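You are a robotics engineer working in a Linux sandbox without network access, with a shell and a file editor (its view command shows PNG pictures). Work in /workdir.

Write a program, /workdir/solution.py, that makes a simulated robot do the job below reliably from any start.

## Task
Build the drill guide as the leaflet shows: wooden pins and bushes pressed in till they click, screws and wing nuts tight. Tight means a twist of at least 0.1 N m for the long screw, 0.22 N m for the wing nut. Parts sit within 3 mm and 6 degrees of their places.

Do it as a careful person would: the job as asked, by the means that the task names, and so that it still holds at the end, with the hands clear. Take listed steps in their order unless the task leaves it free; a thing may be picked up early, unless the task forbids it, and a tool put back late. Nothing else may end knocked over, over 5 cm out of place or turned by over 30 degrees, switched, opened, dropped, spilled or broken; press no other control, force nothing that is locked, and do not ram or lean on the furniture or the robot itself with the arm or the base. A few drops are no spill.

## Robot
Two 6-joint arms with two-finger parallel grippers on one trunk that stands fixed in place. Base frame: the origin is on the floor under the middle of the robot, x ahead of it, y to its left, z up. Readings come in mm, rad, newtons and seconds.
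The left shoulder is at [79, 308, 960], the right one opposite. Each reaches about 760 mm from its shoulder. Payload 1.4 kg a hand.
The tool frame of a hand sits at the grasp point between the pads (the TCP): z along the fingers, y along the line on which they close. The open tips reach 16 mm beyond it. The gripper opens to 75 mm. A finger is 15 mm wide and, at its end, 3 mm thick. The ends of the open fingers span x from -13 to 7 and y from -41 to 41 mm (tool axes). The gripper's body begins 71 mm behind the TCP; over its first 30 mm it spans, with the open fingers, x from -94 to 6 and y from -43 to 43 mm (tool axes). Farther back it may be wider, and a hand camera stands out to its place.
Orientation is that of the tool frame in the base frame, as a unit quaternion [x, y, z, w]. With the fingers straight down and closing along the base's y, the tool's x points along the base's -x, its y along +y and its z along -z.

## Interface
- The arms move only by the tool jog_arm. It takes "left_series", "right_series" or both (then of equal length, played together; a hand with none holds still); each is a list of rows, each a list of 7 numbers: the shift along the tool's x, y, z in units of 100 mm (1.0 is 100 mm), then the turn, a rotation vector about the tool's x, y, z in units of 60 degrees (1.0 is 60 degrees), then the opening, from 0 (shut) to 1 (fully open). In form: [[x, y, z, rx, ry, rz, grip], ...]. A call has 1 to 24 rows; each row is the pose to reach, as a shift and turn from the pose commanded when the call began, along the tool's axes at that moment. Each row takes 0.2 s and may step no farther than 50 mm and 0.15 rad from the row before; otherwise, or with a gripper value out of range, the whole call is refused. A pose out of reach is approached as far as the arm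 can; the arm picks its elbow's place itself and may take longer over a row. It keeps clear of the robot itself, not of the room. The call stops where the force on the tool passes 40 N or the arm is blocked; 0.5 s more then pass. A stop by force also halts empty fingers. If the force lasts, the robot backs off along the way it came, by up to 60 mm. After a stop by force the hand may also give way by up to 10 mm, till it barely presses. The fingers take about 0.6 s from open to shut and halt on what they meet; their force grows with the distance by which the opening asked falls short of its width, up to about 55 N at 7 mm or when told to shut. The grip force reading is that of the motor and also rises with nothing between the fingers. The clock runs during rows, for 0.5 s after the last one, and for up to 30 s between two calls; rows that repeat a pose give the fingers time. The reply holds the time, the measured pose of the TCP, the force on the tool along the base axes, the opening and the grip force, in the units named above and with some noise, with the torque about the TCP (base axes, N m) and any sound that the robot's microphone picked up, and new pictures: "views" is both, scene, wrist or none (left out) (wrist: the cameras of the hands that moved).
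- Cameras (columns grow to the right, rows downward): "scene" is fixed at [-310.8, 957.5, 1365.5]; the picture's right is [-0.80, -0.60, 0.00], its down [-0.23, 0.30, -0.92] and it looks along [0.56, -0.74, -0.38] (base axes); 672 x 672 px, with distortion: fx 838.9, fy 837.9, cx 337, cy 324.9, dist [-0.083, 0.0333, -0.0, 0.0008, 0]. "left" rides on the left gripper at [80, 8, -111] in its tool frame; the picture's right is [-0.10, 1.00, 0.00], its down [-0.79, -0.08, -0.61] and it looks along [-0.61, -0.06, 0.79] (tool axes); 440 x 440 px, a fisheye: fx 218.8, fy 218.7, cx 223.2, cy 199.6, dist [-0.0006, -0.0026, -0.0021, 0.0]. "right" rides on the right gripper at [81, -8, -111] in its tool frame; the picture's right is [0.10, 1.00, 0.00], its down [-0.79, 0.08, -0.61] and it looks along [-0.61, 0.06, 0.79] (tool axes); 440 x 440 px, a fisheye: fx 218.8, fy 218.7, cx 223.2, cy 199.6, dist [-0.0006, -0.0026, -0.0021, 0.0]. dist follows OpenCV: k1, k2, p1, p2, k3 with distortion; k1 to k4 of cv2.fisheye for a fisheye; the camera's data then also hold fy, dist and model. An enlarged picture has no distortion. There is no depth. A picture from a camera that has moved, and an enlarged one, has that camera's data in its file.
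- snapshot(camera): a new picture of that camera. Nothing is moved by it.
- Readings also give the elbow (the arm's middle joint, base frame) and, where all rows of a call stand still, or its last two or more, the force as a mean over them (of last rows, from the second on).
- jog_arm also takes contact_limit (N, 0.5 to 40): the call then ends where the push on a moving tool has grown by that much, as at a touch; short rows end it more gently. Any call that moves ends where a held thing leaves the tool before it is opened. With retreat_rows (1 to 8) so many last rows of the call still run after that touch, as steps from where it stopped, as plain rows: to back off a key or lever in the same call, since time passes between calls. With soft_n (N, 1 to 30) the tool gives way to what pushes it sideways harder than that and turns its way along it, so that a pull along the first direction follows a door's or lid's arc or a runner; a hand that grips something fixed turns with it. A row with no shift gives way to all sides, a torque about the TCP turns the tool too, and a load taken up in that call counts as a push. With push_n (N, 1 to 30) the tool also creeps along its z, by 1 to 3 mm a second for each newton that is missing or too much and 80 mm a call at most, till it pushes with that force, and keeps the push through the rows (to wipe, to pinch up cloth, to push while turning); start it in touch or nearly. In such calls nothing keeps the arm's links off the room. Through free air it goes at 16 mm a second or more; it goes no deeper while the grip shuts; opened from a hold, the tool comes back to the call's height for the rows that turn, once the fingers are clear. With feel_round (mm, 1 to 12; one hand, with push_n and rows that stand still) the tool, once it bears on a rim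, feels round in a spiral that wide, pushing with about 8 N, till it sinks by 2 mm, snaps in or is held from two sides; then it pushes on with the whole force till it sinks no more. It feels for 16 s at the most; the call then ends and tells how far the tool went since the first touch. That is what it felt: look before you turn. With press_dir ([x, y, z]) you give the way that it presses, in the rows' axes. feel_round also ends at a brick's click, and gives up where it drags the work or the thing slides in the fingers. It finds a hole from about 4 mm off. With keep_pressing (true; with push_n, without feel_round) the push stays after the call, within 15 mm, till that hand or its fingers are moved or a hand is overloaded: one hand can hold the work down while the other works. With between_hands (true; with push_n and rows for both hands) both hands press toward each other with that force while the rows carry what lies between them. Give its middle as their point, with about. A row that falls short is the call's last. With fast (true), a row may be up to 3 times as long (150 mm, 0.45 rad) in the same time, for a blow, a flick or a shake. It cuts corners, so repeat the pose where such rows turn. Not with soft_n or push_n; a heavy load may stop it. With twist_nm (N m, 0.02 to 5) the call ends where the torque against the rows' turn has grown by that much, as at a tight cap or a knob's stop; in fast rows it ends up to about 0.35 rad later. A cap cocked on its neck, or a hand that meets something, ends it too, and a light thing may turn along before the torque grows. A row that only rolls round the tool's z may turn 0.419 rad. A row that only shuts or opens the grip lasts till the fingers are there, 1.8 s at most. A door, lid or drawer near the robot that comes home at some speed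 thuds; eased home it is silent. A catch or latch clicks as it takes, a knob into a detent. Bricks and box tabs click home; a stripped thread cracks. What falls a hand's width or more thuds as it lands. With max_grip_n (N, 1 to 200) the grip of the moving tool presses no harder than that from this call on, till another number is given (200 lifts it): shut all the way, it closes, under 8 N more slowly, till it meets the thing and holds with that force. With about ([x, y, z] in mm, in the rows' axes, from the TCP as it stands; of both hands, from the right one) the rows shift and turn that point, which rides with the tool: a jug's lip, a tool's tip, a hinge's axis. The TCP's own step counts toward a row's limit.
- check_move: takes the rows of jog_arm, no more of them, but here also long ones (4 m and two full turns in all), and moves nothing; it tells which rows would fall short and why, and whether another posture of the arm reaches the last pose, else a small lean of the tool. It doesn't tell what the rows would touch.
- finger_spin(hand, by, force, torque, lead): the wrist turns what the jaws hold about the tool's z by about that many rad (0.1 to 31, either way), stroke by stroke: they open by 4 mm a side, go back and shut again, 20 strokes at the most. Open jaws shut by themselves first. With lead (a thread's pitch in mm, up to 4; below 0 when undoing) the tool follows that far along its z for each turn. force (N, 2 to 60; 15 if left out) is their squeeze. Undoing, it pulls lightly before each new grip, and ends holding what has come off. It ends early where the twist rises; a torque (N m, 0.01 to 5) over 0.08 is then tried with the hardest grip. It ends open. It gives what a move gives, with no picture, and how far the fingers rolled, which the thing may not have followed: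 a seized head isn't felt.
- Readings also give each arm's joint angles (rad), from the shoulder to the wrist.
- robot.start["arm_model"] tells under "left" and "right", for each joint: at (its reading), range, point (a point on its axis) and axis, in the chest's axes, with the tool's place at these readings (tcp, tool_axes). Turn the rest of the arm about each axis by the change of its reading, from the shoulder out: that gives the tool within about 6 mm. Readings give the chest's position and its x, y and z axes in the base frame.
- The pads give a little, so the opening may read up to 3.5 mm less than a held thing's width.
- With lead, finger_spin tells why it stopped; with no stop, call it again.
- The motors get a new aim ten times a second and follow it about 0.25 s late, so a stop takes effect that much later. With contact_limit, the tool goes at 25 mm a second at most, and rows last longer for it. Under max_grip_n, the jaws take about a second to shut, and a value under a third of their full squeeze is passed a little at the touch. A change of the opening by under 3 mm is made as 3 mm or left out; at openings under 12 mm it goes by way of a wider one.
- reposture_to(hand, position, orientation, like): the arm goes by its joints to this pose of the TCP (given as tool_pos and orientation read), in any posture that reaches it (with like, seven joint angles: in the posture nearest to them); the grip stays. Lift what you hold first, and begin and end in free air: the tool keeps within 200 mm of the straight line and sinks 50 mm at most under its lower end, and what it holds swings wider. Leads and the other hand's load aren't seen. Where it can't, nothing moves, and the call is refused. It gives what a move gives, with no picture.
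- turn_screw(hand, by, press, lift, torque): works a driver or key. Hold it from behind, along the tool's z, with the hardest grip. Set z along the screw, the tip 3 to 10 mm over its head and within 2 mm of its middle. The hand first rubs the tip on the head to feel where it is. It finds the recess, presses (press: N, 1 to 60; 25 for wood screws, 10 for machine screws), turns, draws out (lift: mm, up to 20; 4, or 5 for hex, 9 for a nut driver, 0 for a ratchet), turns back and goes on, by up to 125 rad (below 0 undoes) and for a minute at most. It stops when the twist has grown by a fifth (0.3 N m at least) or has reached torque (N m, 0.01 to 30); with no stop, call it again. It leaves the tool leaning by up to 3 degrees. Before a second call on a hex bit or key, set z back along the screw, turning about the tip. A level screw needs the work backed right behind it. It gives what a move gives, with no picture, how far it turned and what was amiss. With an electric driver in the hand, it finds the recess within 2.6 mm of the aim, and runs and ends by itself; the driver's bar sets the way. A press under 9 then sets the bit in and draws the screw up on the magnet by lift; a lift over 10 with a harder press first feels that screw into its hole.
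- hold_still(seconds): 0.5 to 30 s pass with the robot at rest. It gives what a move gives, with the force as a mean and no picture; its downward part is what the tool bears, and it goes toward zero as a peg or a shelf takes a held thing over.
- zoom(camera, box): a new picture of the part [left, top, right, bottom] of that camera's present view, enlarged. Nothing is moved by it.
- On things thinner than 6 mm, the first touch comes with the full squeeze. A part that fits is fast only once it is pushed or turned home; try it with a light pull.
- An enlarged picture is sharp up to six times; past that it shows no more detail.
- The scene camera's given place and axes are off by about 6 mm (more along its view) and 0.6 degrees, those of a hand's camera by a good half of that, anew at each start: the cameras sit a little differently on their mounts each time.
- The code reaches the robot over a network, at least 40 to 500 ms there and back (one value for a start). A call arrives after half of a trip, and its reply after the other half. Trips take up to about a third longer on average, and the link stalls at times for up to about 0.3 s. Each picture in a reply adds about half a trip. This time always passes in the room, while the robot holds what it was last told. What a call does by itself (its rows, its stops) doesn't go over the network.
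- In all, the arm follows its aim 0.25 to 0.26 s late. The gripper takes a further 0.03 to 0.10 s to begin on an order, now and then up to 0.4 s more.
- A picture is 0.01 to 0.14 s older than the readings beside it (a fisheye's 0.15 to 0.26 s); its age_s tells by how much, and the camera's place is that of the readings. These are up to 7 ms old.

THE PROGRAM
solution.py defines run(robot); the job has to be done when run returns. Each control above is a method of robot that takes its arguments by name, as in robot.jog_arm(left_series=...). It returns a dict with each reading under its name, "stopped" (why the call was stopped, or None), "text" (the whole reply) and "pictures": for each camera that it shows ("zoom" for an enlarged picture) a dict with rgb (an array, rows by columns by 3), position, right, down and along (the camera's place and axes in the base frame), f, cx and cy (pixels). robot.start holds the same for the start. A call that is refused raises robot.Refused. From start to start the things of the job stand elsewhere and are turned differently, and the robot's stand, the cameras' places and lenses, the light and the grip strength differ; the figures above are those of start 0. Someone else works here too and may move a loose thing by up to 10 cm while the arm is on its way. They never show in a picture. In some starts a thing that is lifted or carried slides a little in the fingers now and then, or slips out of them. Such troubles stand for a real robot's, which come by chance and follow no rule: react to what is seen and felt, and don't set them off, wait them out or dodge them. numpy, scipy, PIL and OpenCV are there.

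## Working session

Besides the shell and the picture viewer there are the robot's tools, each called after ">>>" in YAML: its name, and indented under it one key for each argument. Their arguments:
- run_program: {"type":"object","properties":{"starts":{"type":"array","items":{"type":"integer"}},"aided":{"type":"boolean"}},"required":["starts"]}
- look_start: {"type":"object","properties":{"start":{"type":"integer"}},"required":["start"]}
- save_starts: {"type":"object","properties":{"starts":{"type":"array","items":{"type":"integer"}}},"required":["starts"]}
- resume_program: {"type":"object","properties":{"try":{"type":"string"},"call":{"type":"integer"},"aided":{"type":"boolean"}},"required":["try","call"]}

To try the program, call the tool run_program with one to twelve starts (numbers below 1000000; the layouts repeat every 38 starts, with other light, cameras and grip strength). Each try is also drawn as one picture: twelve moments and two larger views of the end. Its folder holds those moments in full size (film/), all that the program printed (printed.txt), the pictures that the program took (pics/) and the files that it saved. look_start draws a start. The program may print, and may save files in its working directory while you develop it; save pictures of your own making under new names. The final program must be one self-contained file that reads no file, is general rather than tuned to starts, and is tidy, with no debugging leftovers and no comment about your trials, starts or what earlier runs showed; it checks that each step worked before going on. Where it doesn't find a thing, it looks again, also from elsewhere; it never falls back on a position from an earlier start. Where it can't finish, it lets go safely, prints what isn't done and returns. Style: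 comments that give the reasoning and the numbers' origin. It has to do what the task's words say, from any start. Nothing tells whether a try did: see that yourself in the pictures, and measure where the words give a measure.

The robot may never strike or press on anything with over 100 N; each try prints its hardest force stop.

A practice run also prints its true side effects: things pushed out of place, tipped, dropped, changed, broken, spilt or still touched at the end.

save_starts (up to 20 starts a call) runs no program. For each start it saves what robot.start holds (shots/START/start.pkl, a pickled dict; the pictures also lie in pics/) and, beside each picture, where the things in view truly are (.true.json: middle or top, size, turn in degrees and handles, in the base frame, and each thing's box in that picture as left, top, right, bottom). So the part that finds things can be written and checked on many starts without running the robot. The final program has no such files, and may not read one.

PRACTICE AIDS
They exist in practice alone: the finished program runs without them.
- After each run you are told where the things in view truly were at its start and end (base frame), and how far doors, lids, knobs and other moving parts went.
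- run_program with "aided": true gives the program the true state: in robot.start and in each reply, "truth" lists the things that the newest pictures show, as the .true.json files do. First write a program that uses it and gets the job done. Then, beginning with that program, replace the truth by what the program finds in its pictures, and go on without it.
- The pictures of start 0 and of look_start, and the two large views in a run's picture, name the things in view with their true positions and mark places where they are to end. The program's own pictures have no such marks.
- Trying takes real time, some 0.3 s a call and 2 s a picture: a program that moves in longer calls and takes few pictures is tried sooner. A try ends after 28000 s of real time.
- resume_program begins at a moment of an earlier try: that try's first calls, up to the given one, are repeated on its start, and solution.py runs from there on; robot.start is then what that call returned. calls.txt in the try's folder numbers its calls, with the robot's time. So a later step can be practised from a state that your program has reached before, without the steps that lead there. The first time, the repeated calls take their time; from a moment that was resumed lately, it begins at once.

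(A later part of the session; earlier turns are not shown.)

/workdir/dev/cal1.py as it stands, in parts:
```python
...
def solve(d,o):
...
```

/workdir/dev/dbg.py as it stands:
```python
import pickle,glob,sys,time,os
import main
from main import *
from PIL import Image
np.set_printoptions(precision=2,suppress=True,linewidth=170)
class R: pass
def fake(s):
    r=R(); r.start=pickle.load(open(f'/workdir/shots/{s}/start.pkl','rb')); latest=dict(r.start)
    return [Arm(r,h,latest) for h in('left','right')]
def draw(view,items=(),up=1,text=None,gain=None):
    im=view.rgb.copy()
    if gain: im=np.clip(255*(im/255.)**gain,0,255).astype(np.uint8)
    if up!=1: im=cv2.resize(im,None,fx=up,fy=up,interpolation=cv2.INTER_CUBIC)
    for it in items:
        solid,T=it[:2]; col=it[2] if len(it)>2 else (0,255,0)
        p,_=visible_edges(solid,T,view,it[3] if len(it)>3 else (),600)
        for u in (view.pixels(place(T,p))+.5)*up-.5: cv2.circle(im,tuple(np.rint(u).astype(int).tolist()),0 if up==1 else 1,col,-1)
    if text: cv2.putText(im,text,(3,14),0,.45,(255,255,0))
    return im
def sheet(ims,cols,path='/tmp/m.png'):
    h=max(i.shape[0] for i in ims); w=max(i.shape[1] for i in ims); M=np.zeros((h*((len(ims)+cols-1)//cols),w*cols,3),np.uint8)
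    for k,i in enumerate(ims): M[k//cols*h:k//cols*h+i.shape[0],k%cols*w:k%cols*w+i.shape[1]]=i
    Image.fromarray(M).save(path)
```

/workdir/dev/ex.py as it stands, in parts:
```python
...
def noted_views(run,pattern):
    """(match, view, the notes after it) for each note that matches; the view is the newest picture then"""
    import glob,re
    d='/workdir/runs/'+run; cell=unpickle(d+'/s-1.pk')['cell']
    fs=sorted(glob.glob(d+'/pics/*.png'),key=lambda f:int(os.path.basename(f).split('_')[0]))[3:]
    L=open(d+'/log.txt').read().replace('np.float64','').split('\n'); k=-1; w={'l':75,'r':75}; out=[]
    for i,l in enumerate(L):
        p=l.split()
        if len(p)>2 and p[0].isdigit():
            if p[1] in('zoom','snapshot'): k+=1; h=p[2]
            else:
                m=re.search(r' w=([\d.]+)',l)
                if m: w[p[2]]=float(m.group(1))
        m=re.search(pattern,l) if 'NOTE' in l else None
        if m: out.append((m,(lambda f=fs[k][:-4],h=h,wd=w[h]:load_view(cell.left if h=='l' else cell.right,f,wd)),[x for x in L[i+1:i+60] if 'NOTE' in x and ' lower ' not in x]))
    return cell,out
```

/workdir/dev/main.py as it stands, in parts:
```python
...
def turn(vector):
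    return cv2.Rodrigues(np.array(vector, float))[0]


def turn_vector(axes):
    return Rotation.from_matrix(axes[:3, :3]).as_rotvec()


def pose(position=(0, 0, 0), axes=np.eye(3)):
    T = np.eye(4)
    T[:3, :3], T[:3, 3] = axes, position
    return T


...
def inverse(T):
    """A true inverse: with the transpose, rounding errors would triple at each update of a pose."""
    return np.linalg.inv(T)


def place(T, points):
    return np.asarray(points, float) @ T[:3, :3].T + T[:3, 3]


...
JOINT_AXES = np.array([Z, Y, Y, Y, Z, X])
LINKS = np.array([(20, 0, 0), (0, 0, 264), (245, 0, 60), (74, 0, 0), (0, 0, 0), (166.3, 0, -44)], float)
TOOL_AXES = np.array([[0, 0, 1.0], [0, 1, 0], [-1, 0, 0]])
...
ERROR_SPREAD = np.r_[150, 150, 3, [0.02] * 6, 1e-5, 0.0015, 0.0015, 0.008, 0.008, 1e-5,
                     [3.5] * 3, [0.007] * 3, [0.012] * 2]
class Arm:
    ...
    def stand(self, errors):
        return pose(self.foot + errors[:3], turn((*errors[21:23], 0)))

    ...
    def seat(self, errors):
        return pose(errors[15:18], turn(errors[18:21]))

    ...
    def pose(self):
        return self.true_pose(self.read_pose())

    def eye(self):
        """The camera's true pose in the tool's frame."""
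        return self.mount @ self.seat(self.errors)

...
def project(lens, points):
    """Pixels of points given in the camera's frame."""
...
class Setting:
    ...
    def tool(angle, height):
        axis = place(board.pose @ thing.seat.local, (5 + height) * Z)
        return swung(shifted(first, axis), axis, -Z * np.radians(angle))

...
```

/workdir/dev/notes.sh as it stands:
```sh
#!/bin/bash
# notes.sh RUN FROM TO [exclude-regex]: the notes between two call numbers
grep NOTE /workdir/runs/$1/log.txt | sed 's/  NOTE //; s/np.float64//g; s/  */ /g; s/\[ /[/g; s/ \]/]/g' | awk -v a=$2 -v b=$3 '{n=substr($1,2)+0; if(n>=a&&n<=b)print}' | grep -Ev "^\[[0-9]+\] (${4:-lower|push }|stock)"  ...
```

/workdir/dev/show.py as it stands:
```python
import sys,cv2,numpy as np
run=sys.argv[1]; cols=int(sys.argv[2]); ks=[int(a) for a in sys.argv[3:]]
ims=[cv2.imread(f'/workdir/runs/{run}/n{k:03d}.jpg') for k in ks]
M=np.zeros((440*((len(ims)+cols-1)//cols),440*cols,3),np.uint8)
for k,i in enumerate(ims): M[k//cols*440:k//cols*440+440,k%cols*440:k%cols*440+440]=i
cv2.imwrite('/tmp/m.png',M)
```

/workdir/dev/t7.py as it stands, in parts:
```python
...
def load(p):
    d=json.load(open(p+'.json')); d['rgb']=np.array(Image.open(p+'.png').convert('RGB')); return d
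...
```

```bash
cd /workdir; cat > /tmp/cal5.py <<'E'
import sys,glob; sys.path.insert(0,'/workdir/dev')
from ex import *
np.set_printoptions(precision=2)
def tw(t): return pose(t[:3],turn(t[3:]))
def untw(T): return np.r_[T[:3,3],turn_vector(T)]
def chain2(q,dl):
    R,p=np.eye(3),np.zeros(3)
    for a,ax,l,d in zip(q,JOINT_AXES,LINKS,dl): R=R@turn(ax*a); p=p+R@(l+d)
    return pose(p,R@TOOL_AXES)
# extras: backlash6, sin6, cos6, link18, tool6, sin3q 6, cos3q 6
NE=54
def cam(v,e,x):
    a=v.arm; q=v.q+e[3:9]+e[9:15]*v.torques+x[:6]*np.tanh(v.torques/np.array([1,1,1,.1,.1,.02]))+x[6:12]*np.sin(v.q)+x[12:18]*np.cos(v.q)+x[42:48]*np.sin(3*v.q)+x[48:54]*np.cos(3*v.q)
    return a.stand(e)@chain2(q,x[18:36].reshape(6,3))@tw(x[36:42])@a.mount@a.seat(e)
def info(v,S,poses,C):
    H=np.zeros((6,6)); g=np.zeros(6)
    for _,name,points,pixels,normals,w in S:
        T=poses.get(name,np.eye(4))
        f=lambda t:((project(v.lens,place(inverse(C@tw(t))@T,points))-pixels)*normals).sum(1)
        m=f(np.zeros(6)); J=np.array([(f(1e-4*s)-m)/1e-4 for s in np.eye(6)]).T
        t=np.zeros(6)
        tr=w/np.sqrt(1+((m-np.median(m)*0)/1.0)**2); H+=J.T*tr@J; g+=J.T*tr@m
    return H,g
out=[]
for f in sorted(glob.glob('/tmp/cal_074*.pk')):
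    cell,S,fingers,poses,later=pickle.load(open(f,'rb')); N=23+NE; rows=[]; hands=[]
    def jac(v):
        e=v.arm.errors; C=cam(v,e,np.zeros(NE)); A=[]
        for k in range(N):
            d=np.zeros(N); d[k]=1e-5; A.append(untw(inverse(C)@cam(v,e+d[:23],d[23:]))/1e-5)
        Jq=np.array(A[3:9]).T
        return C,np.array(A).T,Jq
    for v in dict.fromkeys(s[0] for s in S):
        C,A,Jq=jac(v); H,g=info(v,[s for s in S if s[0] is v],poses,C)
        p=place(inverse(C),v.tool[:3,3]-40*Z)
        rows.append((v.arm.name,A,Jq,H,-np.linalg.solve(H+1e-6*np.eye(6),g),p,C,v.q))
    for v in dict.fromkeys(s[0] for s in fingers):
        C=v.arm.eye(); H,g=info(v,[s for s in fingers if s[0] is v],{},C); hands.append((v.arm.name,H,g))
    L=[]
    for v,pc,p in later:
        C,A,_=jac(v); L.append((v.arm.name,A,C,pc,p))
    out.append((f[9:-3],[a.errors for a in cell.arms],rows,hands,L))
pickle.dump(out,open('/tmp/lin.pk','wb'))
E
time OMP_NUM_THREADS=1 python /tmp/cal5.py
cat > /tmp/cal6.py <<'E'
import sys,glob; sys.path.insert(0,'/workdir/dev')
from ex import *
np.set_printoptions(precision=2)
D=pickle.load(open('/tmp/lin.pk','rb')); N=77
def skew(p): return np.array([[0,-p[2],p[1]],[p[2],0,-p[0]],[-p[1],p[0],0]])
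def evaluate(name,spread,mean=np.zeros(N),feet=8,noise=0.0,extra=np.zeros(54),show=False):
    sp=np.r_[spread,np.maximum(extra,1e-7)]; loo=[]; ext=[]; lat=[]; fits=[]; ev=0
    for run,es,rows,hands,L in D:
        th0=np.concatenate([np.r_[e,np.zeros(54)] for e in es]); S=np.tile(sp,2); M=np.tile(mean,2)
        P=np.eye(2*N)
        for i in range(2): P[np.ix_([i,N+i],[i,N+i])]+=(sp[i]/feet)**2*np.array([[1,-1],[-1,1]])
        u0=(th0-M)/S; K=P.copy(); b=-P@u0; parts=[]
        for arm,H,g in hands:
            o=(0 if arm=='left' else N)+15; s=sp[15:21]; K[o:o+6,o:o+6]+=H*np.outer(s,s); b[o:o+6]-=g*s
        def full(arm,A): B=np.zeros((6,2*N)); o=0 if arm=='left' else N; B[:,o:o+N]=A*sp; return B
        for arm,A,Jq,H,t,p,C,q in rows:
            W=np.linalg.inv(np.linalg.inv(H+1e-6*np.eye(6))+(Jq*np.square(noise))@Jq.T); B=full(arm,A)
            parts.append((B,W,t,C[:3,:3]@np.c_[np.eye(3),-skew(p)],arm,q)); K+=B.T@W@B; b+=B.T@W@t
        u=np.linalg.solve(K,b); fits.append((th0+u*S).reshape(2,N))
        for B,W,t,E,arm,q in parts:
            v=np.linalg.solve(K-B.T@W@B,b-B.T@W@t); loo.append(E@(B@v-t))
        for side in('left','right'):
          for sign in(1,-1):
            ps=sorted([x for x in parts if x[4]==side],key=lambda x:-sign*x[5][2])[:3]
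            v=np.linalg.solve(K-sum(B.T@W@B for B,W,*_ in ps),b-sum(B.T@W@t for B,W,t,*_ in ps)); B,W,t,E,*_=ps[0]; ext.append(E@(B@v-t))
        for arm,A,C,pc,p in L:
            t=full(arm,A)@u; lat.append(place(C@pose(t[:3],turn(t[3:])),pc)-p)
    f=lambda a:'%s p90 %.1f max %.1f'%(np.sqrt(np.mean(np.square(a),0)),np.percentile(np.linalg.norm(a,axis=1),90),np.linalg.norm(a,axis=1).max())
    print(f'{name:22s} loo',f(loo),'| ext',f(ext),'| later',f(lat))
    F=np.vstack(fits)
    if show:
        np.set_printoptions(precision=4); print(' mean',F.mean(0)[2:23],'\n std',F.std(0)[2:23]); print(' feet',F[:,:2].round().tolist())
        for k in np.nonzero(extra)[0]: print('   x',k,'%.4f %.4f'%(F[:,23+k].mean(),F[:,23+k].std()),end='')
        print(); np.set_printoptions(precision=2)
if __name__=='__main__':
    E=ERROR_SPREAD
    evaluate('now',E); evaluate('feet2',E,feet=1.5)
    for n in(0.001,0.002,0.004): evaluate(f'noise {n}',E,feet=1.5,noise=n*np.array([.5,.5,.5,1,1,1]))
    nz=0.002*np.array([.5,.5,.5,1,1,1])
    E2=E.copy(); E2[6:9]=0.045
    evaluate('wide wrist',E2,feet=1.5,noise=nz,show=True)
    for name,sl,val in(('backlash',slice(3,6),0.01),('sin',slice(6,18),0.01),('links',slice(18,36),2),('tool t',slice(36,39),4),('tool r',slice(39,42),0.04),('sin3',slice(42,54),0.003)):
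        x=np.zeros(54); x[sl]=val; evaluate(name,E2,feet=1.5,noise=nz,extra=x)
E
time OMP_NUM_THREADS=1 python /tmp/cal6.py
```

```text
now                    loo [0.7  0.92 0.69] p90 2.0 max 3.9 | ext [1.19 0.78 1.24] p90 2.9 max 5.0 | later [1.58 1.53 0.88] p90 2.9 max 6.3
feet2                  loo [0.7  0.92 0.7 ] p90 2.0 max 3.7 | ext [1.17 0.79 1.26] p90 2.8 max 5.1 | later [1.52 1.51 0.9 ] p90 2.8 max 6.1
noise 0.001            loo [0.7  0.95 0.59] p90 1.9 max 3.3 | ext [1.   0.93 0.93] p90 2.4 max 4.0 | later [1.63 1.5  1.06] p90 3.3 max 6.4
noise 0.002            loo [0.74 1.   0.6 ] p90 2.0 max 3.2 | ext [0.99 1.12 1.02] p90 2.6 max 3.9 | later [1.77 1.5  1.21] p90 3.7 max 6.9
noise 0.004            loo [0.88 1.17 0.7 ] p90 2.4 max 4.1 | ext [1.1  1.59 1.5 ] p90 3.8 max 4.9 | later [1.98 1.64 1.55] p90 4.3 max 8.0
wide wrist             loo [0.74 1.   0.59] p90 2.0 max 3.3 | ext [1.08 1.11 0.97] p90 2.5 max 4.9 | later [1.7  1.47 1.21] p90 3.6 max 6.7
 mean [-2.9153 -0.001  -0.013   0.0055  0.0017 -0.0027  0.0005  0.      0.0012  0.001   0.0077  0.0057 -0.      0.7846 -0.2715 -0.9598 -0.0003 -0.0023 -0.0015  0.0023 -0.0124] 
 std [2.1934 0.0054 0.0114 0.0067 0.0423 0.0179 0.0398 0.     0.0003 0.0006 0.0019 0.003  0.     1.9896 2.3465 3.8221 0.0031 0.0044 0.0047 0.0028 0.0065]
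 feet [[103.0, 1.0], [109.0, 3.0], [35.0, 54.0], [43.0, 50.0], [50.0, -101.0], [43.0, -102.0], [-97.0, -99.0], [-110.0, -101.0], [125.0, -49.0], [110.0, -50.0], [88.0, -99.0], [92.0, -104.0], [2.0, -98.0], [10.0, -99.0], [94.0, -4.0], [105.0, -5.0], [1.0, 49.0], [10.0, 53.0], [5.0, -52.0], [17.0, -48.0], [-7.0, 48.0], [2.0, 51.0]]

backlash               loo [0.78 0.99 0.61] p90 2.1 max 3.5 | ext [1.1  1.06 1.05] p90 2.5 max 4.8 | later [1.67 1.44 1.19] p90 3.5 max 6.6
sin                    loo [0.77 0.96 0.58] p90 2.1 max 3.9 | ext [1.19 0.84 1.48] p90 3.0 max 5.6 | later [1.47 1.49 0.97] p90 2.7 max 5.4
links                  loo [0.74 0.99 0.61] p90 2.1 max 4.4 | ext [1.33 1.07 0.89] p90 2.9 max 4.2 | later [1.52 1.46 1.23] p90 3.2 max 6.8
tool t                 loo [0.72 0.95 0.58] p90 1.9 max 3.5 | ext [1.16 1.01 0.92] p90 2.4 max 5.0 | later [1.68 1.49 1.12] p90 3.0 max 7.3
tool r                 loo [0.78 0.99 0.58] p90 2.0 max 3.5 | ext [1.09 1.23 0.95] p90 2.7 max 5.4 | later [1.61 1.65 1.21] p90 3.5 max 7.2
sin3                   loo [0.84 0.98 0.68] p90 2.1 max 4.0 | ext [1.53 0.96 1.24] p90 3.0 max 5.8 | later [1.72 1.65 1.27] p90 3.9 max 6.3
real	0m7.064s
user	0m6.922s
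sys	0m0.076s

real	0m3.116s
user	0m3.046s
sys	0m0.060s
```

```bash
cd /workdir; for s in 1 3 6 7 8 9 10 11 13 15 19; do echo "== s$s"; awk '/DONE 14|FAILED 14/{f=1} /DONE 16|FAILED 16/{if(f){print; exit}} f' runs/074_start$s/log.txt | grep NOTE | grep -E " (plan|TROUBLE|DONE|FAILED|grip|felt) " | sed 's/.*NOTE //; s/np.float64//g; s/  */ /g' | cut -c1-130 | head -${N:-13}; done
```

```text
== s1
[1389] DONE 14 stop block t=2477 cpu=274
[1389] plan washer [ 475. -422. 753.] 0 [(5.8, 'r', 21, True), (6.7, 'r', 15, False)]
[1399] grip 21.10 24 [ 0.1 -0.3 0.2] [-0.2 -0.3 0.5]
[1411] felt -0.12 2.60
[1455] DONE 15 washer t=2565 cpu=281
[1455] plan washer [ 443.7 -478.2 743.1] 0 [(7.3, 'r', 9, True), (6.7, 'r', 15, False)]
[1464] grip 20.80 24 [ 0.6 -0.1 0.1] [-1.3 0.1 0.4]
[1474] plan washer [439.7 -77. 743.1] 0 [(7.3, 'r', 9, True), (9.7, 'r', 15, False)]
[1483] grip 21.10 24 [ 0.4 -0.2 0.5] [-1. 0.7 0.3]
[1492] felt -1.09 2.30
[1503] DONE 16 washer t=2638 cpu=284
== s3
[2022] FAILED 14 stop block
== s6
[1628] DONE 14 stop block t=3099 cpu=156
[1628] plan washer [ 475. -362. 753.] 0 [(6.3, 'r', 21, True), (6.7, 'r', 15, False)]
[1636] grip 21.00 24 [ 0.9 -0. -0.1] [0.3 0. 0.3]
[1647] felt -0.01 2.70
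[1711] felt 0.41 2.40
[1733] DONE 15 washer t=3239 cpu=163
[1733] plan washer [ 475. -422. 753.] 0 [(6.0, 'r', 9, True), (6.7, 'r', 15, False)]
[1743] grip 21.00 24 [-1. -0.4 -0.2] [0.3 0.4 0.5]
[1753] felt -0.17 3.20
[1767] DONE 16 washer t=3294 cpu=169
== s7
[1355] DONE 14 stop block t=2392 cpu=120
[1355] plan washer [ 593.4 -202.7 743. ] 0 [(7.5, 'r', 15, True), (7.3, 'r', 15, False)]
[1362] grip 18.30 24 [ 0.2 -0.9 1.2] [-0.4 0.1 -0.1]
[1364] plan washer [ 595.8 -202. 743. ] 0 [(8.3, 'r', 3, True), (6.5, 'r', 3, False)]
[1378] grip 21.10 24 [-0.5 0.2 4.6] [ 0.2 -0.7 -0.3]
[1390] plan washer [ 440.2 -500.6 743.2] 1 [(6.8, 'r', 9, True), (9.8, 'r', 15, False)]
[1400] grip 21.10 24 [-1.2 0.5 3.1] [ 0.6 -0.9 -0.1]
[1409] felt -1.24 3.10
[1421] DONE 15 washer t=2497 cpu=123
[1421] plan washer [ 475. -422. 753.] 0 [(5.8, 'r', 15, True), (6.7, 'r', 15, False)]
[1434] grip 21.10 24 [ 0.4 -1.3 0.2] [-0.5 0.6 0.6]
[1444] felt -0.58 3.20
[1455] DONE 16 washer t=2553 cpu=130
== s8
[1744] DONE 14 stop block t=2904 cpu=148
[1744] plan washer [ 475. -362. 753.] 0 [(6.8, 'r', 15, False)]
[1755] grip 20.90 24 [-0.1 0.7 0.8] [-0. -0.6 1.2]
[1766] plan washer [ 434. -113.5 764. ] 0 [(9.7, 'l', 15, False)]
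[1779] grip 20.90 24 [ 0.9 -0.6 0.2] [-0.5 0.1 -0.7]
[1791] plan washer [441.1 95.8 743.1] 1 [(12.7, 'l', 15, False)]
[1802] grip 21.30 24 [-0.3 -0.4 0.2] [-0.4 0.2 0.1]
[1812] plan washer [439.9 95.6 743.1] 0 [(15.7, 'l', 15, False)]
[1820] grip 20.90 24 [0.9 0.6 0.3] [-0.2 -0.1 0.1]
[1830] plan washer [440.7 95.5 743.1] 0 [(18.7, 'l', 15, False)]
[1840] grip 17.90 24 [ 0.5 -0.4 -0.6] [-1.1 1.5 -3.6]
[1842] plan washer [440. 95. 743.] 0 [(17.1, 'l', 15, False)]
[1855] grip 20.90 24 [0.6 0.5 0.3] [ 0.3 0.7 -0.1]
== s9
[1434] DONE 14 stop block t=2398 cpu=113
[1434] plan washer [ 475. -362. 753.] 0 [(6.0, 'r', 9, True), (6.7, 'r', 15, False)]
[1444] grip 21.30 24 [-0.7 0. 0.8] [ 0.2 -0.7 1.1]
[1455] felt -0.89 2.40
[1468] DONE 15 washer t=2451 cpu=119
[1468] plan washer [ 475. -422. 753.] 0 [(5.8, 'r', 9, True), (6.7, 'r', 15, False)]
[1481] grip 21.10 24 [0.7 0. 1.7] [ 1. 0.4 -0.1]
[1492] felt -0.41 2.70
[1515] DONE 16 washer t=2516 cpu=126
== s10
[1533] DONE 14 stop block t=2701 cpu=291
[1533] plan washer [ 475. -362. 753.] 0 [(5.7, 'r', 9, True), (6.7, 'r', 15, False)]
[1546] grip 21.10 24 [ 0.5 -0.9 1.5] [-0.5 -0. 0.1]
[1558] felt -0.66 3.30
[1590] DONE 15 washer t=2779 cpu=299
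[1590] plan washer [ 475. -422. 753.] 0 [(5.8, 'r', 15, True), (6.7, 'r', 15, False)]
[1600] grip 21.90 24 [ 0.6 -0.2 0.7] [-0.4 0.4 0.6]
[1611] felt -0.51 2.50
[1628] DONE 16 washer t=2834 cpu=306
== s11
[1233] DONE 14 stop block t=1881 cpu=114
[1233] plan washer [ 475. -362. 753.] 0 [(1.5, 'r', 27, True)]
[1243] grip 21.80 24 [-0.4 0.9 -0.2] [-0.5 -0. 0.5]
[1254] felt -0.65 2.90
[1275] TROUBLE the washer is not in its seat
[1285] plan washer [500.1 35.6 764.2] 0 [(4.2, 'l', 15, True), (6.8, 'l', 15, False)]
[1297] grip 21.10 24 [-0.7 0.2 0.7] [ 0.2 -0.4 0.8]
[1306] felt -1.05 3.60
[1325] TROUBLE the washer is not in its seat
[1335] plan washer [499.7 37.2 764.2] 0 [(4.2, 'l', 15, True), (6.8, 'l', 15, False)]
[1346] grip 18.00 24 [-0.3 0.2 -0.6] [-0.2 -0.1 0.3]
[1348] plan washer [499.8 37.2 764.2] 0 [(4.8, 'l', 15, True), (5.4, 'l', 15, False)]
[1356] grip 18.00 24 [-0.2 -0.4 -0.6] [-0. 0.4 -0.2]
== s13
[2001] DONE 14 stop block t=3054 cpu=193
[2001] plan washer [ 475. -362. 753.] 0 [(18.0, 'r', 45, True), (11.5, 'r', -15, False)]
[2010] grip 18.10 24 [-0.2 -0.2 -0. ] [ 1.7 3.2 -1.9]
[2012] plan washer [ 474.4 -362.7 753. ] 0 [(19.5, 'r', 45, True), (10.1, 'r', -15, False)]
[2020] grip 18.40 24 [ 0.4 0.5 -0.3] [0. 0.1 0.1]
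[2022] plan washer [ 473.8 -361.5 753. ] 0 [(18.3, 'r', 45, True), (9.1, 'r', -15, False)]
[2032] grip 20.80 24 [-0.1 0. 0.4] [0.1 0.5 0.2]
[2045] plan washer [ 464.7 -201.4 743.1] 0 [(15.0, 'r', -21, False)]
[2058] grip 20.80 24 [ 0.4 1. -0.4] [-0.3 -0.5 -0.1]
[2071] plan washer [ 462.6 -202.1 743.1] 0 [(18.0, 'r', -21, False)]
[2080] grip 20.80 24 [ 0.4 0.4 -0.2] [-0.1 1.4 0. ]
[2093] plan washer [ 464.9 -201. 743.1] 1 [(20.9, 'r', -21, False)]
[2103] grip 20.80 24 [ 0.1 -0.9 -0.6] [-0.2 0.7 0.1]
== s15
[1925] DONE 14 stop block t=3681 cpu=186
[1925] plan washer [ 475. -422. 753.] 0 [(6.9, 'r', 27, True), (6.7, 'r', 15, False)]
[1935] grip 20.90 24 [-0.3 0.1 0.9] [0. 0.4 0.4]
[1947] plan washer [440.9 -2.7 743. ] 0 [(7.6, 'l', 9, True), (9.7, 'l', 15, False)]
[1964] grip 21.10 24 [0.5 0.1 1.3] [-0.5 -0.6 0.2]
[1976] felt -0.57 3.80
[2000] DONE 15 washer t=3804 cpu=194
[2000] plan washer [ 467.4 -502.5 743.1] 0 [(6.5, 'r', 9, True), (6.7, 'r', 15, False)]
[2012] grip 21.20 24 [ 0.2 -0.2 2.6] [0.2 0.2 0.1]
[2023] felt -0.72 4.20
[2048] DONE 16 washer t=3874 cpu=196
== s19
[1380] DONE 14 stop block t=2469 cpu=106
[1380] plan washer [ 475. -362. 753.] 0 [(8.9, 'r', 33, True), (6.7, 'r', 15, False)]
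[1389] grip 20.70 24 [0.3 0.3 1.1] [-0.1 0.6 0.5]
[1391] TROUBLE the washer has slipped out of the fingers
[1404] plan washer [ 598. -114.1 805.2] 56 []
[1404] plan washer [ 598. -114.1 805.2] 56 []
[1420] grip 17.60 24 [1.2 0.3 0.7] [-0.8 -0.6 0.6]
[1438] grip 18.30 24 [ 0.8 -0.4 1.2] [-0. 0. 0.2]
[1440] TROUBLE the washer could not be taken
[1440] plan washer [ 475. -422. 753.] 0 [(8.9, 'r', 33, True), (6.7, 'r', 15, False)]
[1448] grip 18.30 24 [0.6 0.3 0.6] [-0.4 0.6 0.2]
[1450] plan washer [ 474.4 -423.1 753. ] 0 [(9.7, 'r', 33, True), (5.4, 'r', 9, False)]
[1457] grip 18.30 24 [-0.4 0.7 -0.5] [-0. -0.6 0.7]
```

```bash
cd /workdir; cat solution.py | head -50; cat dev/edit.py; for s in 1 3 6 7 8 9 10 11 12 13 15 19; do grep -h "TROUBLE" runs/074_start$s/log.txt | sed 's/.*TROUBLE //; s/\[.*//' ; done | sort | uniq -c | sort -rn
```

```text
import cv2, numpy as np
def run(robot):
    hand='left'; ims=[]
    def shot(t):
        p=robot.zoom(camera=hand,box=[165,130,285,250])['pictures']['zoom']['rgb']; p=cv2.resize(np.ascontiguousarray(p[...,::-1]),(400,400))
        cv2.putText(p,t,(5,20),0,0.6,(0,255,255),2); ims.append(p)
    def jog(rows,**k):
        r=robot.jog_arm(**{hand+'_series':rows},**k); print(r['time'],r[hand+'_tool_pos'],r[hand+'_gripper_width'],r[hand+'_grasp_force'],r[hand+'_contact_force'],r.get('heard'))
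    jog([[0,0,0,0,0,0,0]]*3,max_grip_n=12); shot('12 N')
    jog([[0,0,0,0,0,0,0]]*3,max_grip_n=3); shot('3 N')
    jog([[0,0,0,0,0,0,8.5/75]]*3,max_grip_n=200); shot('8.5')
    jog([[0,0,0,0,0,0,16/75]]*3); shot('16')
    cv2.imwrite('sheet.png',np.hstack(ims))
def cut(f,a,b,new):
    f='/workdir/src/'+f; s=open(f).read(); i=s.index(a); j=s.index(b,i) if b else len(s); open(f,'w').write(s[:i]+new+s[j:])
def sub(f,a,b):
    f='/workdir/src/'+f; s=open(f).read(); assert s.count(a)==1,(f,a,s.count(a)); open(f,'w').write(s.replace(a,b))
     24 the wing nut does not show on its stud
     22 the right arm was stopped on its way: a pose was out of reach
     13 no camera gets a view of the place 
     10 the washer could not be taken
     10 the screw is not home
      9 the screw is not where it was seen
      6 the pin is not home
      6 the left arm was stopped on its way: a pose was out of reach
      6 no hand gets the screw at 
      5 the washer is not in its seat
      5 the stop block is not home
      5 the screw could not be taken
      5 the pin does not go in
      4 the washer is not where it was seen
      4 the board is not where it was seen
      3 the screw is not in its seat
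      3 the red bush does not sit in the fingers as it was taken
      3 the blue bush is not where it was seen
      3 no stop block is to be seen
      2 the washer has slipped out of the fingers
      2 the stop block is not where it was seen
      2 the red bush touches sooner than it could as it was taken
      2 the red bush is not where it was seen
      2 the index pin is not where it was seen
      1 the wing nut does not sit in the fingers as it was taken
      1 the stop block is nowhere to be seen
      1 the red bush is not in its seat
      1 the pin is not in its seat
      1 the left hand was stopped on its way down: stopped in row 2 (left hand): the force on the tool passed its limit at 40 N (the readings are from after the stop); the commanded pose is now the measured one
      1 the index pin does not go in
      1 the blue bush does not sit in the fingers as it was taken
      1 the blue bush does not go in
```

```bash
cd /workdir; grep -c "does not show on its stud" runs/074_start*/log.txt; for s in 1 3 6 7 8 9 10 11 12 13 15 19; do echo -n "s$s: "; grep -hE "NOTE.*(FAILED|CAP|END)" runs/074_start$s/log.txt | sed 's/.*\] //' | tr '\n' ';'; echo; done
```

```text
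runs/074_start1/log.txt:0
runs/074_start10/log.txt:1
runs/074_start11/log.txt:4
runs/074_start12/log.txt:0
runs/074_start13/log.txt:0
runs/074_start15/log.txt:0
runs/074_start19/log.txt:4
runs/074_start3/log.txt:0
runs/074_start6/log.txt:5
runs/074_start7/log.txt:5
runs/074_start8/log.txt:0
runs/074_start9/log.txt:5
s1: FAILED 17 wing nut;FAILED 18 wing nut;END t=3276 cpu=315;
s3: FAILED 4 screw;FAILED 5 screw;FAILED 14 stop block;CAP;END t=4424 cpu=405;
s6: FAILED 11 red bush;FAILED 17 wing nut;FAILED 18 wing nut;END t=3945 cpu=210;
s7: FAILED 18 wing nut;END t=3470 cpu=158;
s8: FAILED 13 stop block;FAILED 15 washer;CAP;END t=4539 cpu=205;
s9: FAILED 18 wing nut;END t=3291 cpu=157;
s10: END t=3589 cpu=323;
s11: FAILED 5 screw;FAILED 13 stop block;FAILED 15 washer;FAILED 18 wing nut;END t=3053 cpu=177;
s12: FAILED 1 pin;END t=1459 cpu=104;
s13: FAILED 5 screw;CAP;END t=4456 cpu=242;
s15: FAILED 9 red bush;FAILED 12 blue bush;CAP;END t=4328 cpu=210;
s19: FAILED 16 washer;FAILED 17 wing nut;FAILED 18 wing nut;END t=4280 cpu=403;
```

```bash
cd /workdir; for s in 7 9; do echo == $s; awk '/DONE 17/{f=1} f' runs/074_start$s/log.txt | grep NOTE | grep -v " lower " | sed 's/.*NOTE //; s/np.float64//g; s/  */ /g' | cut -c1-130 | grep -vE "in hand|hop" | head -42; done
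```

```text
== 7
[1618] DONE 17 wing nut t=2867 cpu=139
[1618] plan wing nut [ 518.8 -395. 749.9] 90 [(24.4, 'r', 54, True), (9.1, 'r', 15, False)]
[1620] look wing nut 0.76 [-0.5 2.3 0.3] 91.25 #267
[1620] plan wing nut [ 518.2 -392.7 750.2] 91 [(26.6, 'r', 54, True), (9.2, 'r', 27, False)]
[1622] look wing nut 0.79 [0.1 0.3 0.3] 91.87 #268
[1635] grip 9.00 11.50 [ 0. 0.7 -0. ] [-0.8 -0.7 0.2]
[1647] plan wing nut [ 539.8 -475. 752.5] 0 [(0.1, 'r', 21, True)]
[1651] look wing nut 0.73 [-1.6 1. 0. ] 0.00 #270
[1651] plan wing nut [ 538.2 -474.1 752.5] 0 [(0.1, 'r', 15, True)]
[1653] look wing nut 0.79 [ 0.5 -1. 0. ] 0.00 #271
[1661] grip 37.80 38.40 [ 0.6 -0.8 1. ] [0.1 0.5 0.4]
[1666] work wing nut 0.76 [1.2 2.6 0. ] 1.22 #273
[1674] felt 1.06 2.30
[1676] work wing nut 0.62 [ 0.2 -0.6 0. ] 1.43 #275
[1685] caught 24 [ 0.7 4.3 -1.6] [ 0.6 -0.3 1.5] -2.00 #276
[1690] work wing nut 0.79 [-0.8 -2.8 0. ] 0.75 #277
[1690] high wing nut 0.81 [0.3 0.3 5.4] #278
[1694] work wing nut 0.81 [0.9 1.2 0. ] 1.15 #279
[1694] high wing nut 0.79 [0. 0.6 6.3] #280
[1699] stroke 6.29 0.79 0.00 2.20 179.30 [-2.1 6.3 1.6] 1.70 0.12 0.07 2.20
[1703] work wing nut 0.51 [-1.5 -5.6 0. ] 1.05 #281
[1703] high wing nut 0.34 [0. 0.1 7.4] #282
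[1708] stroke 7.42 0.34 19.26 2.20 179.03 [ 1.7 10.9 -0.1] 0.60 0.15 0.07 2.50
[1712] work wing nut 0.44 [3.4 0.8 0. ] -0.63 #283
[1712] high wing nut 0.23 [-0. 0. 6.2] #284
[1712] TROUBLE the wing nut does not show on its stud
[1714] work wing nut 0.82 [3.9 4.4 0. ] 0.98 #285
[1714] high wing nut 0.79 [-0.1 0.4 4. ] #286
[1716] work wing nut 0.77 [-0.7 -0.1 0. ] 1.59 #287
[1716] high wing nut 0.70 [0.2 0.6 6.3] #288
[1721] stroke 6.33 0.70 121.44 2.20 179.42 [-0.4 1.9 1.3] 0.40 0.09 0.11 2.20
[1725] work wing nut 0.50 [ 0. -5.5 0. ] 1.56 #289
[1725] high wing nut 0.24 [-0.1 0. 7.3] #290
[1725] TROUBLE the wing nut does not show on its stud
[1729] work wing nut 0.71 [2.4 5.2 0. ] 1.44 #291
[1729] high wing nut 0.83 [-0.6 0.7 4.1] #292
[1731] work wing nut 0.78 [-2.1 -2.6 0. ] 1.57 #293
[1731] high wing nut 0.34 [0. 0.1 5.6] #294
[1736] stroke 5.61 0.34 17.82 2.20 179.36 [-0.6 7.2 1. ] 1.60 0.10 0.10 2.20
[1740] work wing nut 0.75 [0.1 0. 0. ] 1.48 #295
[1740] high wing nut 0.63 [0.3 0.6 5.8] #296
[1745] stroke 5.76 0.63 113.12 2.20 179.35 [-0.3 2.6 1.6] 0.20 0.10 0.07 1.90
== 9
[1694] DONE 17 wing nut t=2846 cpu=135
[1694] plan wing nut [ 345.5 -471.7 749.9] 90 [(9.1, 'r', -9, False)]
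[1697] look wing nut 0.86 [-1. -0.3 -0. ] 90.35 #269
[1703] grip 9.20 11.50 [ 0.1 -0.5 0.5] [0. 0.5 0.3]
[1716] plan wing nut [ 439.2 -500.5 752.5] 0 [(0.1, 'r', 21, True)]
[1719] look wing nut 0.78 [-6.1 2.6 0. ] 0.00 #271
[1724] grip 37.80 38.40 [-0.3 -0.3 0.2] [-0.2 0.4 0.3]
[1728] work wing nut 0.73 [1.5 2. 0. ] 0.13 #273
[1735] felt 1.04 4.10
[1737] work wing nut 0.78 [-1.8 -0.5 0. ] -0.37 #275
[1747] caught 24 [-0.2 3.2 -1.8] [-1.8 0.5 0.9] -3.20 #276
[1751] work wing nut 0.82 [-2.1 -2.2 0. ] -1.10 #277
[1751] high wing nut 0.84 [0.3 0.2 5.1] #278
[1754] work wing nut 0.49 [ 0.1 -5.6 0. ] -1.26 #279
[1754] high wing nut 0.21 [0.2 0. 7.8] #280
[1754] TROUBLE the wing nut does not show on its stud
[1756] work wing nut 0.73 [0.4 5.2 0. ] -0.72 #281
[1756] high wing nut 0.78 [-0. 0.2 5.1] #282
[1758] work wing nut 0.36 [-0.6 -9.5 0. ] -1.13 #283
[1758] high wing nut 0.79 [0.4 1. 7.1] #284
[1763] stroke 7.10 0.79 123.30 13.70 179.51 [-0.2 0.6 3.2] 1.00 0.08 0.04 2.10
[1767] work wing nut 0.79 [-0.2 2.6 0. ] -0.25 #285
[1767] high wing nut 0.87 [0.6 0.2 4.5] #286
[1773] stroke 4.46 0.87 15.32 13.80 179.28 [ 0.1 -1. -1.2] 1.60 0.13 0.07 13.70
[1777] work wing nut 0.62 [-0.4 6.4 0. ] -0.16 #287
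[1777] high wing nut 0.49 [-0.2 -0.3 -2.6] #288
[1783] stroke -2.56 0.49 0.00 14.00 180.39 [ 0.4 -10.7 -0.7] -3.20 -0.07 0.01 14.00
[1787] work wing nut 0.46 [-0.6 3.9 0. ] -0.18 #289
[1787] high wing nut 0.16 [ 0. -0. 0.4] #290
[1787] TROUBLE the wing nut does not show on its stud
[1789] work wing nut 0.46 [ 1.2 -4. 0. ] -0.50 #291
[1789] high wing nut 0.22 [-0. 0.5 -1.1] #292
[1791] work wing nut 0.64 [-0.5 -3.1 0. ] -0.53 #293
[1791] high wing nut 0.23 [-0.2 -0.2 8.1] #294
[1793] work wing nut 0.84 [ 0.3 -3.6 0. ] -0.36 #295
[1793] high wing nut 0.84 [-0.5 -0.1 4.2] #296
[1795] work wing nut 0.46 [-1.2 -7.6 0. ] -1.17 #297
[1795] high wing nut 0.24 [0.1 0.1 7.6] #298
[1795] TROUBLE the wing nut does not show on its stud
[1797] work wing nut 0.89 [1. 5.3 0. ] -0.89 #299
[1797] high wing nut 0.87 [-0.3 0.2 4.1] #300
[1799] work wing nut 0.60 [-1. -4.2 0. ] -1.26 #301
```

```bash
cd /workdir; python dev/show.py 074_start9 4 277 279 280 281 283 284 289 290
```

```text
(no output)
```

View /tmp/m.png

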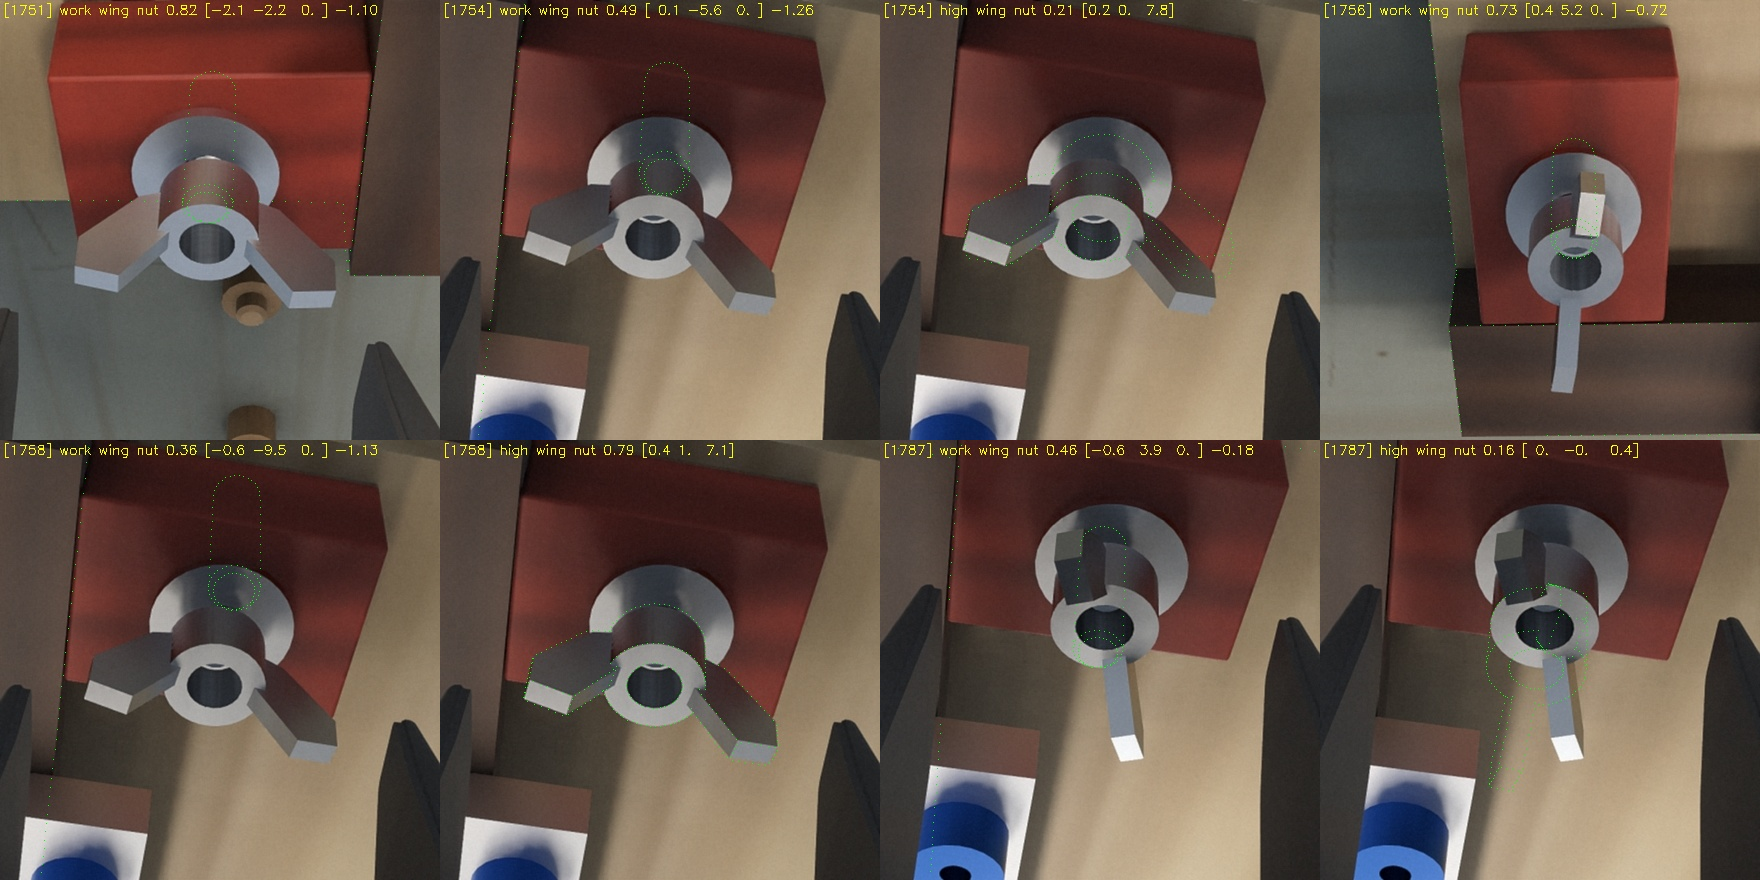

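```bash
cd /workdir; sed -n '/^def faces_of/,$p' src/10_geometry.py
```

```text
def faces_of(corners):
    return np.unique(ConvexHull(corners).equations.round(6), axis=0)


def skin(corners, spacing):
    """Points spread over the surface of a convex piece."""
    points = []
    for a, b, c in corners[ConvexHull(corners).simplices]:
        count = int(np.ceil(max(np.linalg.norm([b - a, c - a, c - b], axis=1)) / (spacing / 2)))
        points += [a + (b - a) * i / count + (c - a) * j / count
                   for i in range(count + 1) for j in range(count + 1 - i)]
    points = np.vstack([corners, points])
    return np.vstack([corners, points[np.unique((points / spacing).round(), axis=0, return_index=True)[1]]])


def screened(points, eye, pieces, slack=0.15):
    """Which points a convex piece (given by its faces) hides from the eye.

    The way from such a point to the eye has come in by all back faces before it leaves by a front one.
    """
    hidden, points = np.zeros(len(points), bool), np.vstack([points.T, np.ones(len(points))])
    for faces in pieces:
        end = faces[:, :3] @ eye + faces[:, 3] + slack
        front = faces[end > 0] @ points + slack
        behind = np.nonzero((front < 0).all(0))[0]
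        if len(behind):
            front, back = front[:, behind], np.maximum(faces[end <= 0] @ points[:, behind] + slack, 1e-9)
            enter = (back / (back - end[end <= 0, None])).max(0, initial=0)
            hidden[behind[enter < (front / (front - end[end > 0, None])).min(0, initial=1)]] = True
    return hidden


class Solid:
    """A shape. Holes are drawn on it as rings (x, y, z, diameter, +1 on top or -1 below)."""

    def __init__(self, pieces, rings=(), spacing=1.2):
        self.parts, self.corners = pieces, np.vstack(pieces)
        self.skin = np.vstack([skin(piece, 4 * spacing) for piece in pieces])
        self.pieces = [faces_of(piece) for piece in pieces]
        self.low, self.high = self.corners.min(0), self.corners.max(0)
        self.middle = (self.low + self.high) / 2
        self.radius = np.linalg.norm(self.corners - self.middle, axis=1).max()
        edges = []
        for piece in pieces:
            hull = ConvexHull(piece)
            for i, k in itertools.product(range(len(hull.simplices)), range(3)):
                j = hull.neighbors[i, k]
                first, second = hull.equations[[i, j], :3]
                if i < j and first @ second < 0.9999:
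                    a, b = piece[np.delete(hull.simplices[i], k)]
                    edges.append((a, b, first, second, first @ second < 0.8))
        for x, y, z, diameter, side in rings:
            rim = circle(diameter / 2, z, x, y, 20)
            edges += [(a, b, Z * side, Z * side, True) for a, b in zip(rim, np.roll(rim, 1, 0))]
        rows = []
        for a, b, first, second, sharp in edges:
            count = int(np.ceil(np.linalg.norm(b - a) / spacing))
            rows += [np.r_[a + (b - a) * (i + 0.5) / count, unit(b - a), first, second, sharp]
                     for i in range(count)]
        self.samples = np.array(rows)

    @staticmethod
    def joined(members):
        """Several (solid, pose) pairs as one shape to look for."""
        whole = copy.copy(SOLIDS["washer"])
        whole.pieces = [faces @ inverse(T) for solid, T in members for faces in solid.pieces]
        whole.samples = np.vstack([np.c_[place(T, solid.samples[:, :3]),
                                         (solid.samples[:, 3:12].reshape(-1, 3, 3) @ T[:3, :3].T).reshape(-1, 9),
                                         solid.samples[:, 12]] for solid, T in members])
        return whole

    def edges(self, eye):
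        """Points and directions on the outline and on the sharp edges that face the eye."""
        point, along, first, second = np.split(self.samples[:, :12], 4, axis=1)
        facing = [((eye - point) * normal).sum(1) > 0 for normal in (first, second)]
        seen = (facing[0] ^ facing[1]) | (facing[0] & (self.samples[:, 12] > 0))
        point, along = point[seen], along[seen]
        seen = ~screened(point, eye, self.pieces) if len(self.pieces) > 1 else slice(None)
        return point[seen], along[seen]
```

```bash
cd /workdir; f(){ awk "/$2/{f=1} f" runs/074_start$1/log.txt | grep NOTE | grep -v " lower " | sed 's/.*NOTE //; s/np.float64//g; s/  */ /g' | cut -c1-120 | grep -E "pushed|wiggled|high|TROUBLE|DONE|stroke|felt" | head -$3; }; echo s3; f 3 "DONE 3 " 14; echo s11; f 11 "DONE 4 " 12; echo s13; f 13 "DONE 4 " 12
```

```text
s3
[462] DONE 3 plate t=921 cpu=69
[508] felt 4.12 2.40
[521] pushed [ -0.2 0.2 -15.9] 15.94 #71
[524] high screw 0.26 [ 0. -0.1 17.6] #73
[526] high screw 0.31 [-0.3 0.1 0.8] #75
[528] high screw 0.26 [ 0.2 -0.5 8.3] #77
[530] high screw 0.24 [-0.1 -0.2 1.2] #79
[530] TROUBLE the screw is not in its seat
[546] high screw 0.32 [-0.6 -0.1 1.1] #82
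[573] TROUBLE the screw is not where it was seen
[588] TROUBLE the screw is not where it was seen
[623] TROUBLE the screw is not where it was seen
[649] TROUBLE the screw is not where it was seen
[660] high screw 0.33 [-0.2 -0. 1.1] #108
s11
[656] DONE 4 screw t=1094 cpu=78
[656] TROUBLE no hand gets the screw at [631. 103. 747.] to its seat
[656] TROUBLE no hand gets the screw at [631. 103. 747.] to its seat
[656] TROUBLE no hand gets the screw at [631. 103. 747.] to its seat
[656] TROUBLE no hand gets the screw at [631. 103. 747.] to its seat
[656] TROUBLE no hand gets the screw at [631. 103. 747.] to its seat
[678] felt -0.39 2.70
[691] pushed [ -0.6 -0.2 -11.5] 9.56 #95
[695] high blue bush 0.86 [ 0.2 -0.6 0.3] #97
[697] high blue bush 0.81 [-0.1 -0.5 0.4] #99
[711] high blue bush 0.96 [-0.3 -0.5 -0.4] #102
[711] DONE 6 blue bush t=1180 cpu=94
s13
[694] DONE 4 screw t=1195 cpu=75
[768] felt 3.81 2.40
[780] pushed [ -0. -0.1 -16.2] 15.99 #94
[783] high screw 0.16 [-0. 0.1 20.3] #96
[785] high screw 0.29 [-0.3 0.6 15.4] #98
[787] high screw 0.58 [-0.9 -0.4 13.3] #100
[790] high screw 0.14 [-0.1 -0.4 0.9] #102
[799] stroke 0.00 3 [0. 0. 0.] [ 2.8 0.3 -0.7] [14.2 5.5 2.8] 0.00 True
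[801] TROUBLE the screw is not home
[803] high screw 0.24 [ 0.1 -0.2 17.1] #104
[805] high screw 0.47 [-0. -0.4 15.5] #106
[807] high screw 0.17 [-0. 0. 1.1] #108
```

```bash
cd /workdir; python dev/show.py 074_start13 4 94 96 98 100; cp /tmp/m.png /tmp/m1.png; python dev/show.py 074_start3 4 71 73 75 77; python -c "
import cv2,numpy as np
cv2.imwrite('/tmp/m.png',np.vstack([cv2.imread('/tmp/m1.png'),cv2.imread('/tmp/m.png')]))"; dev/notes.sh 074_start11 80 90 | head -5 | cut -c1-700
```

```text
[85] calibrated 0.37 [51.1 -100.4 -2.6] [41.4 -102.4 -0.8]
[88] look red bush 0.79 [0.2 -1.7 -0.] 0.01 #0
```

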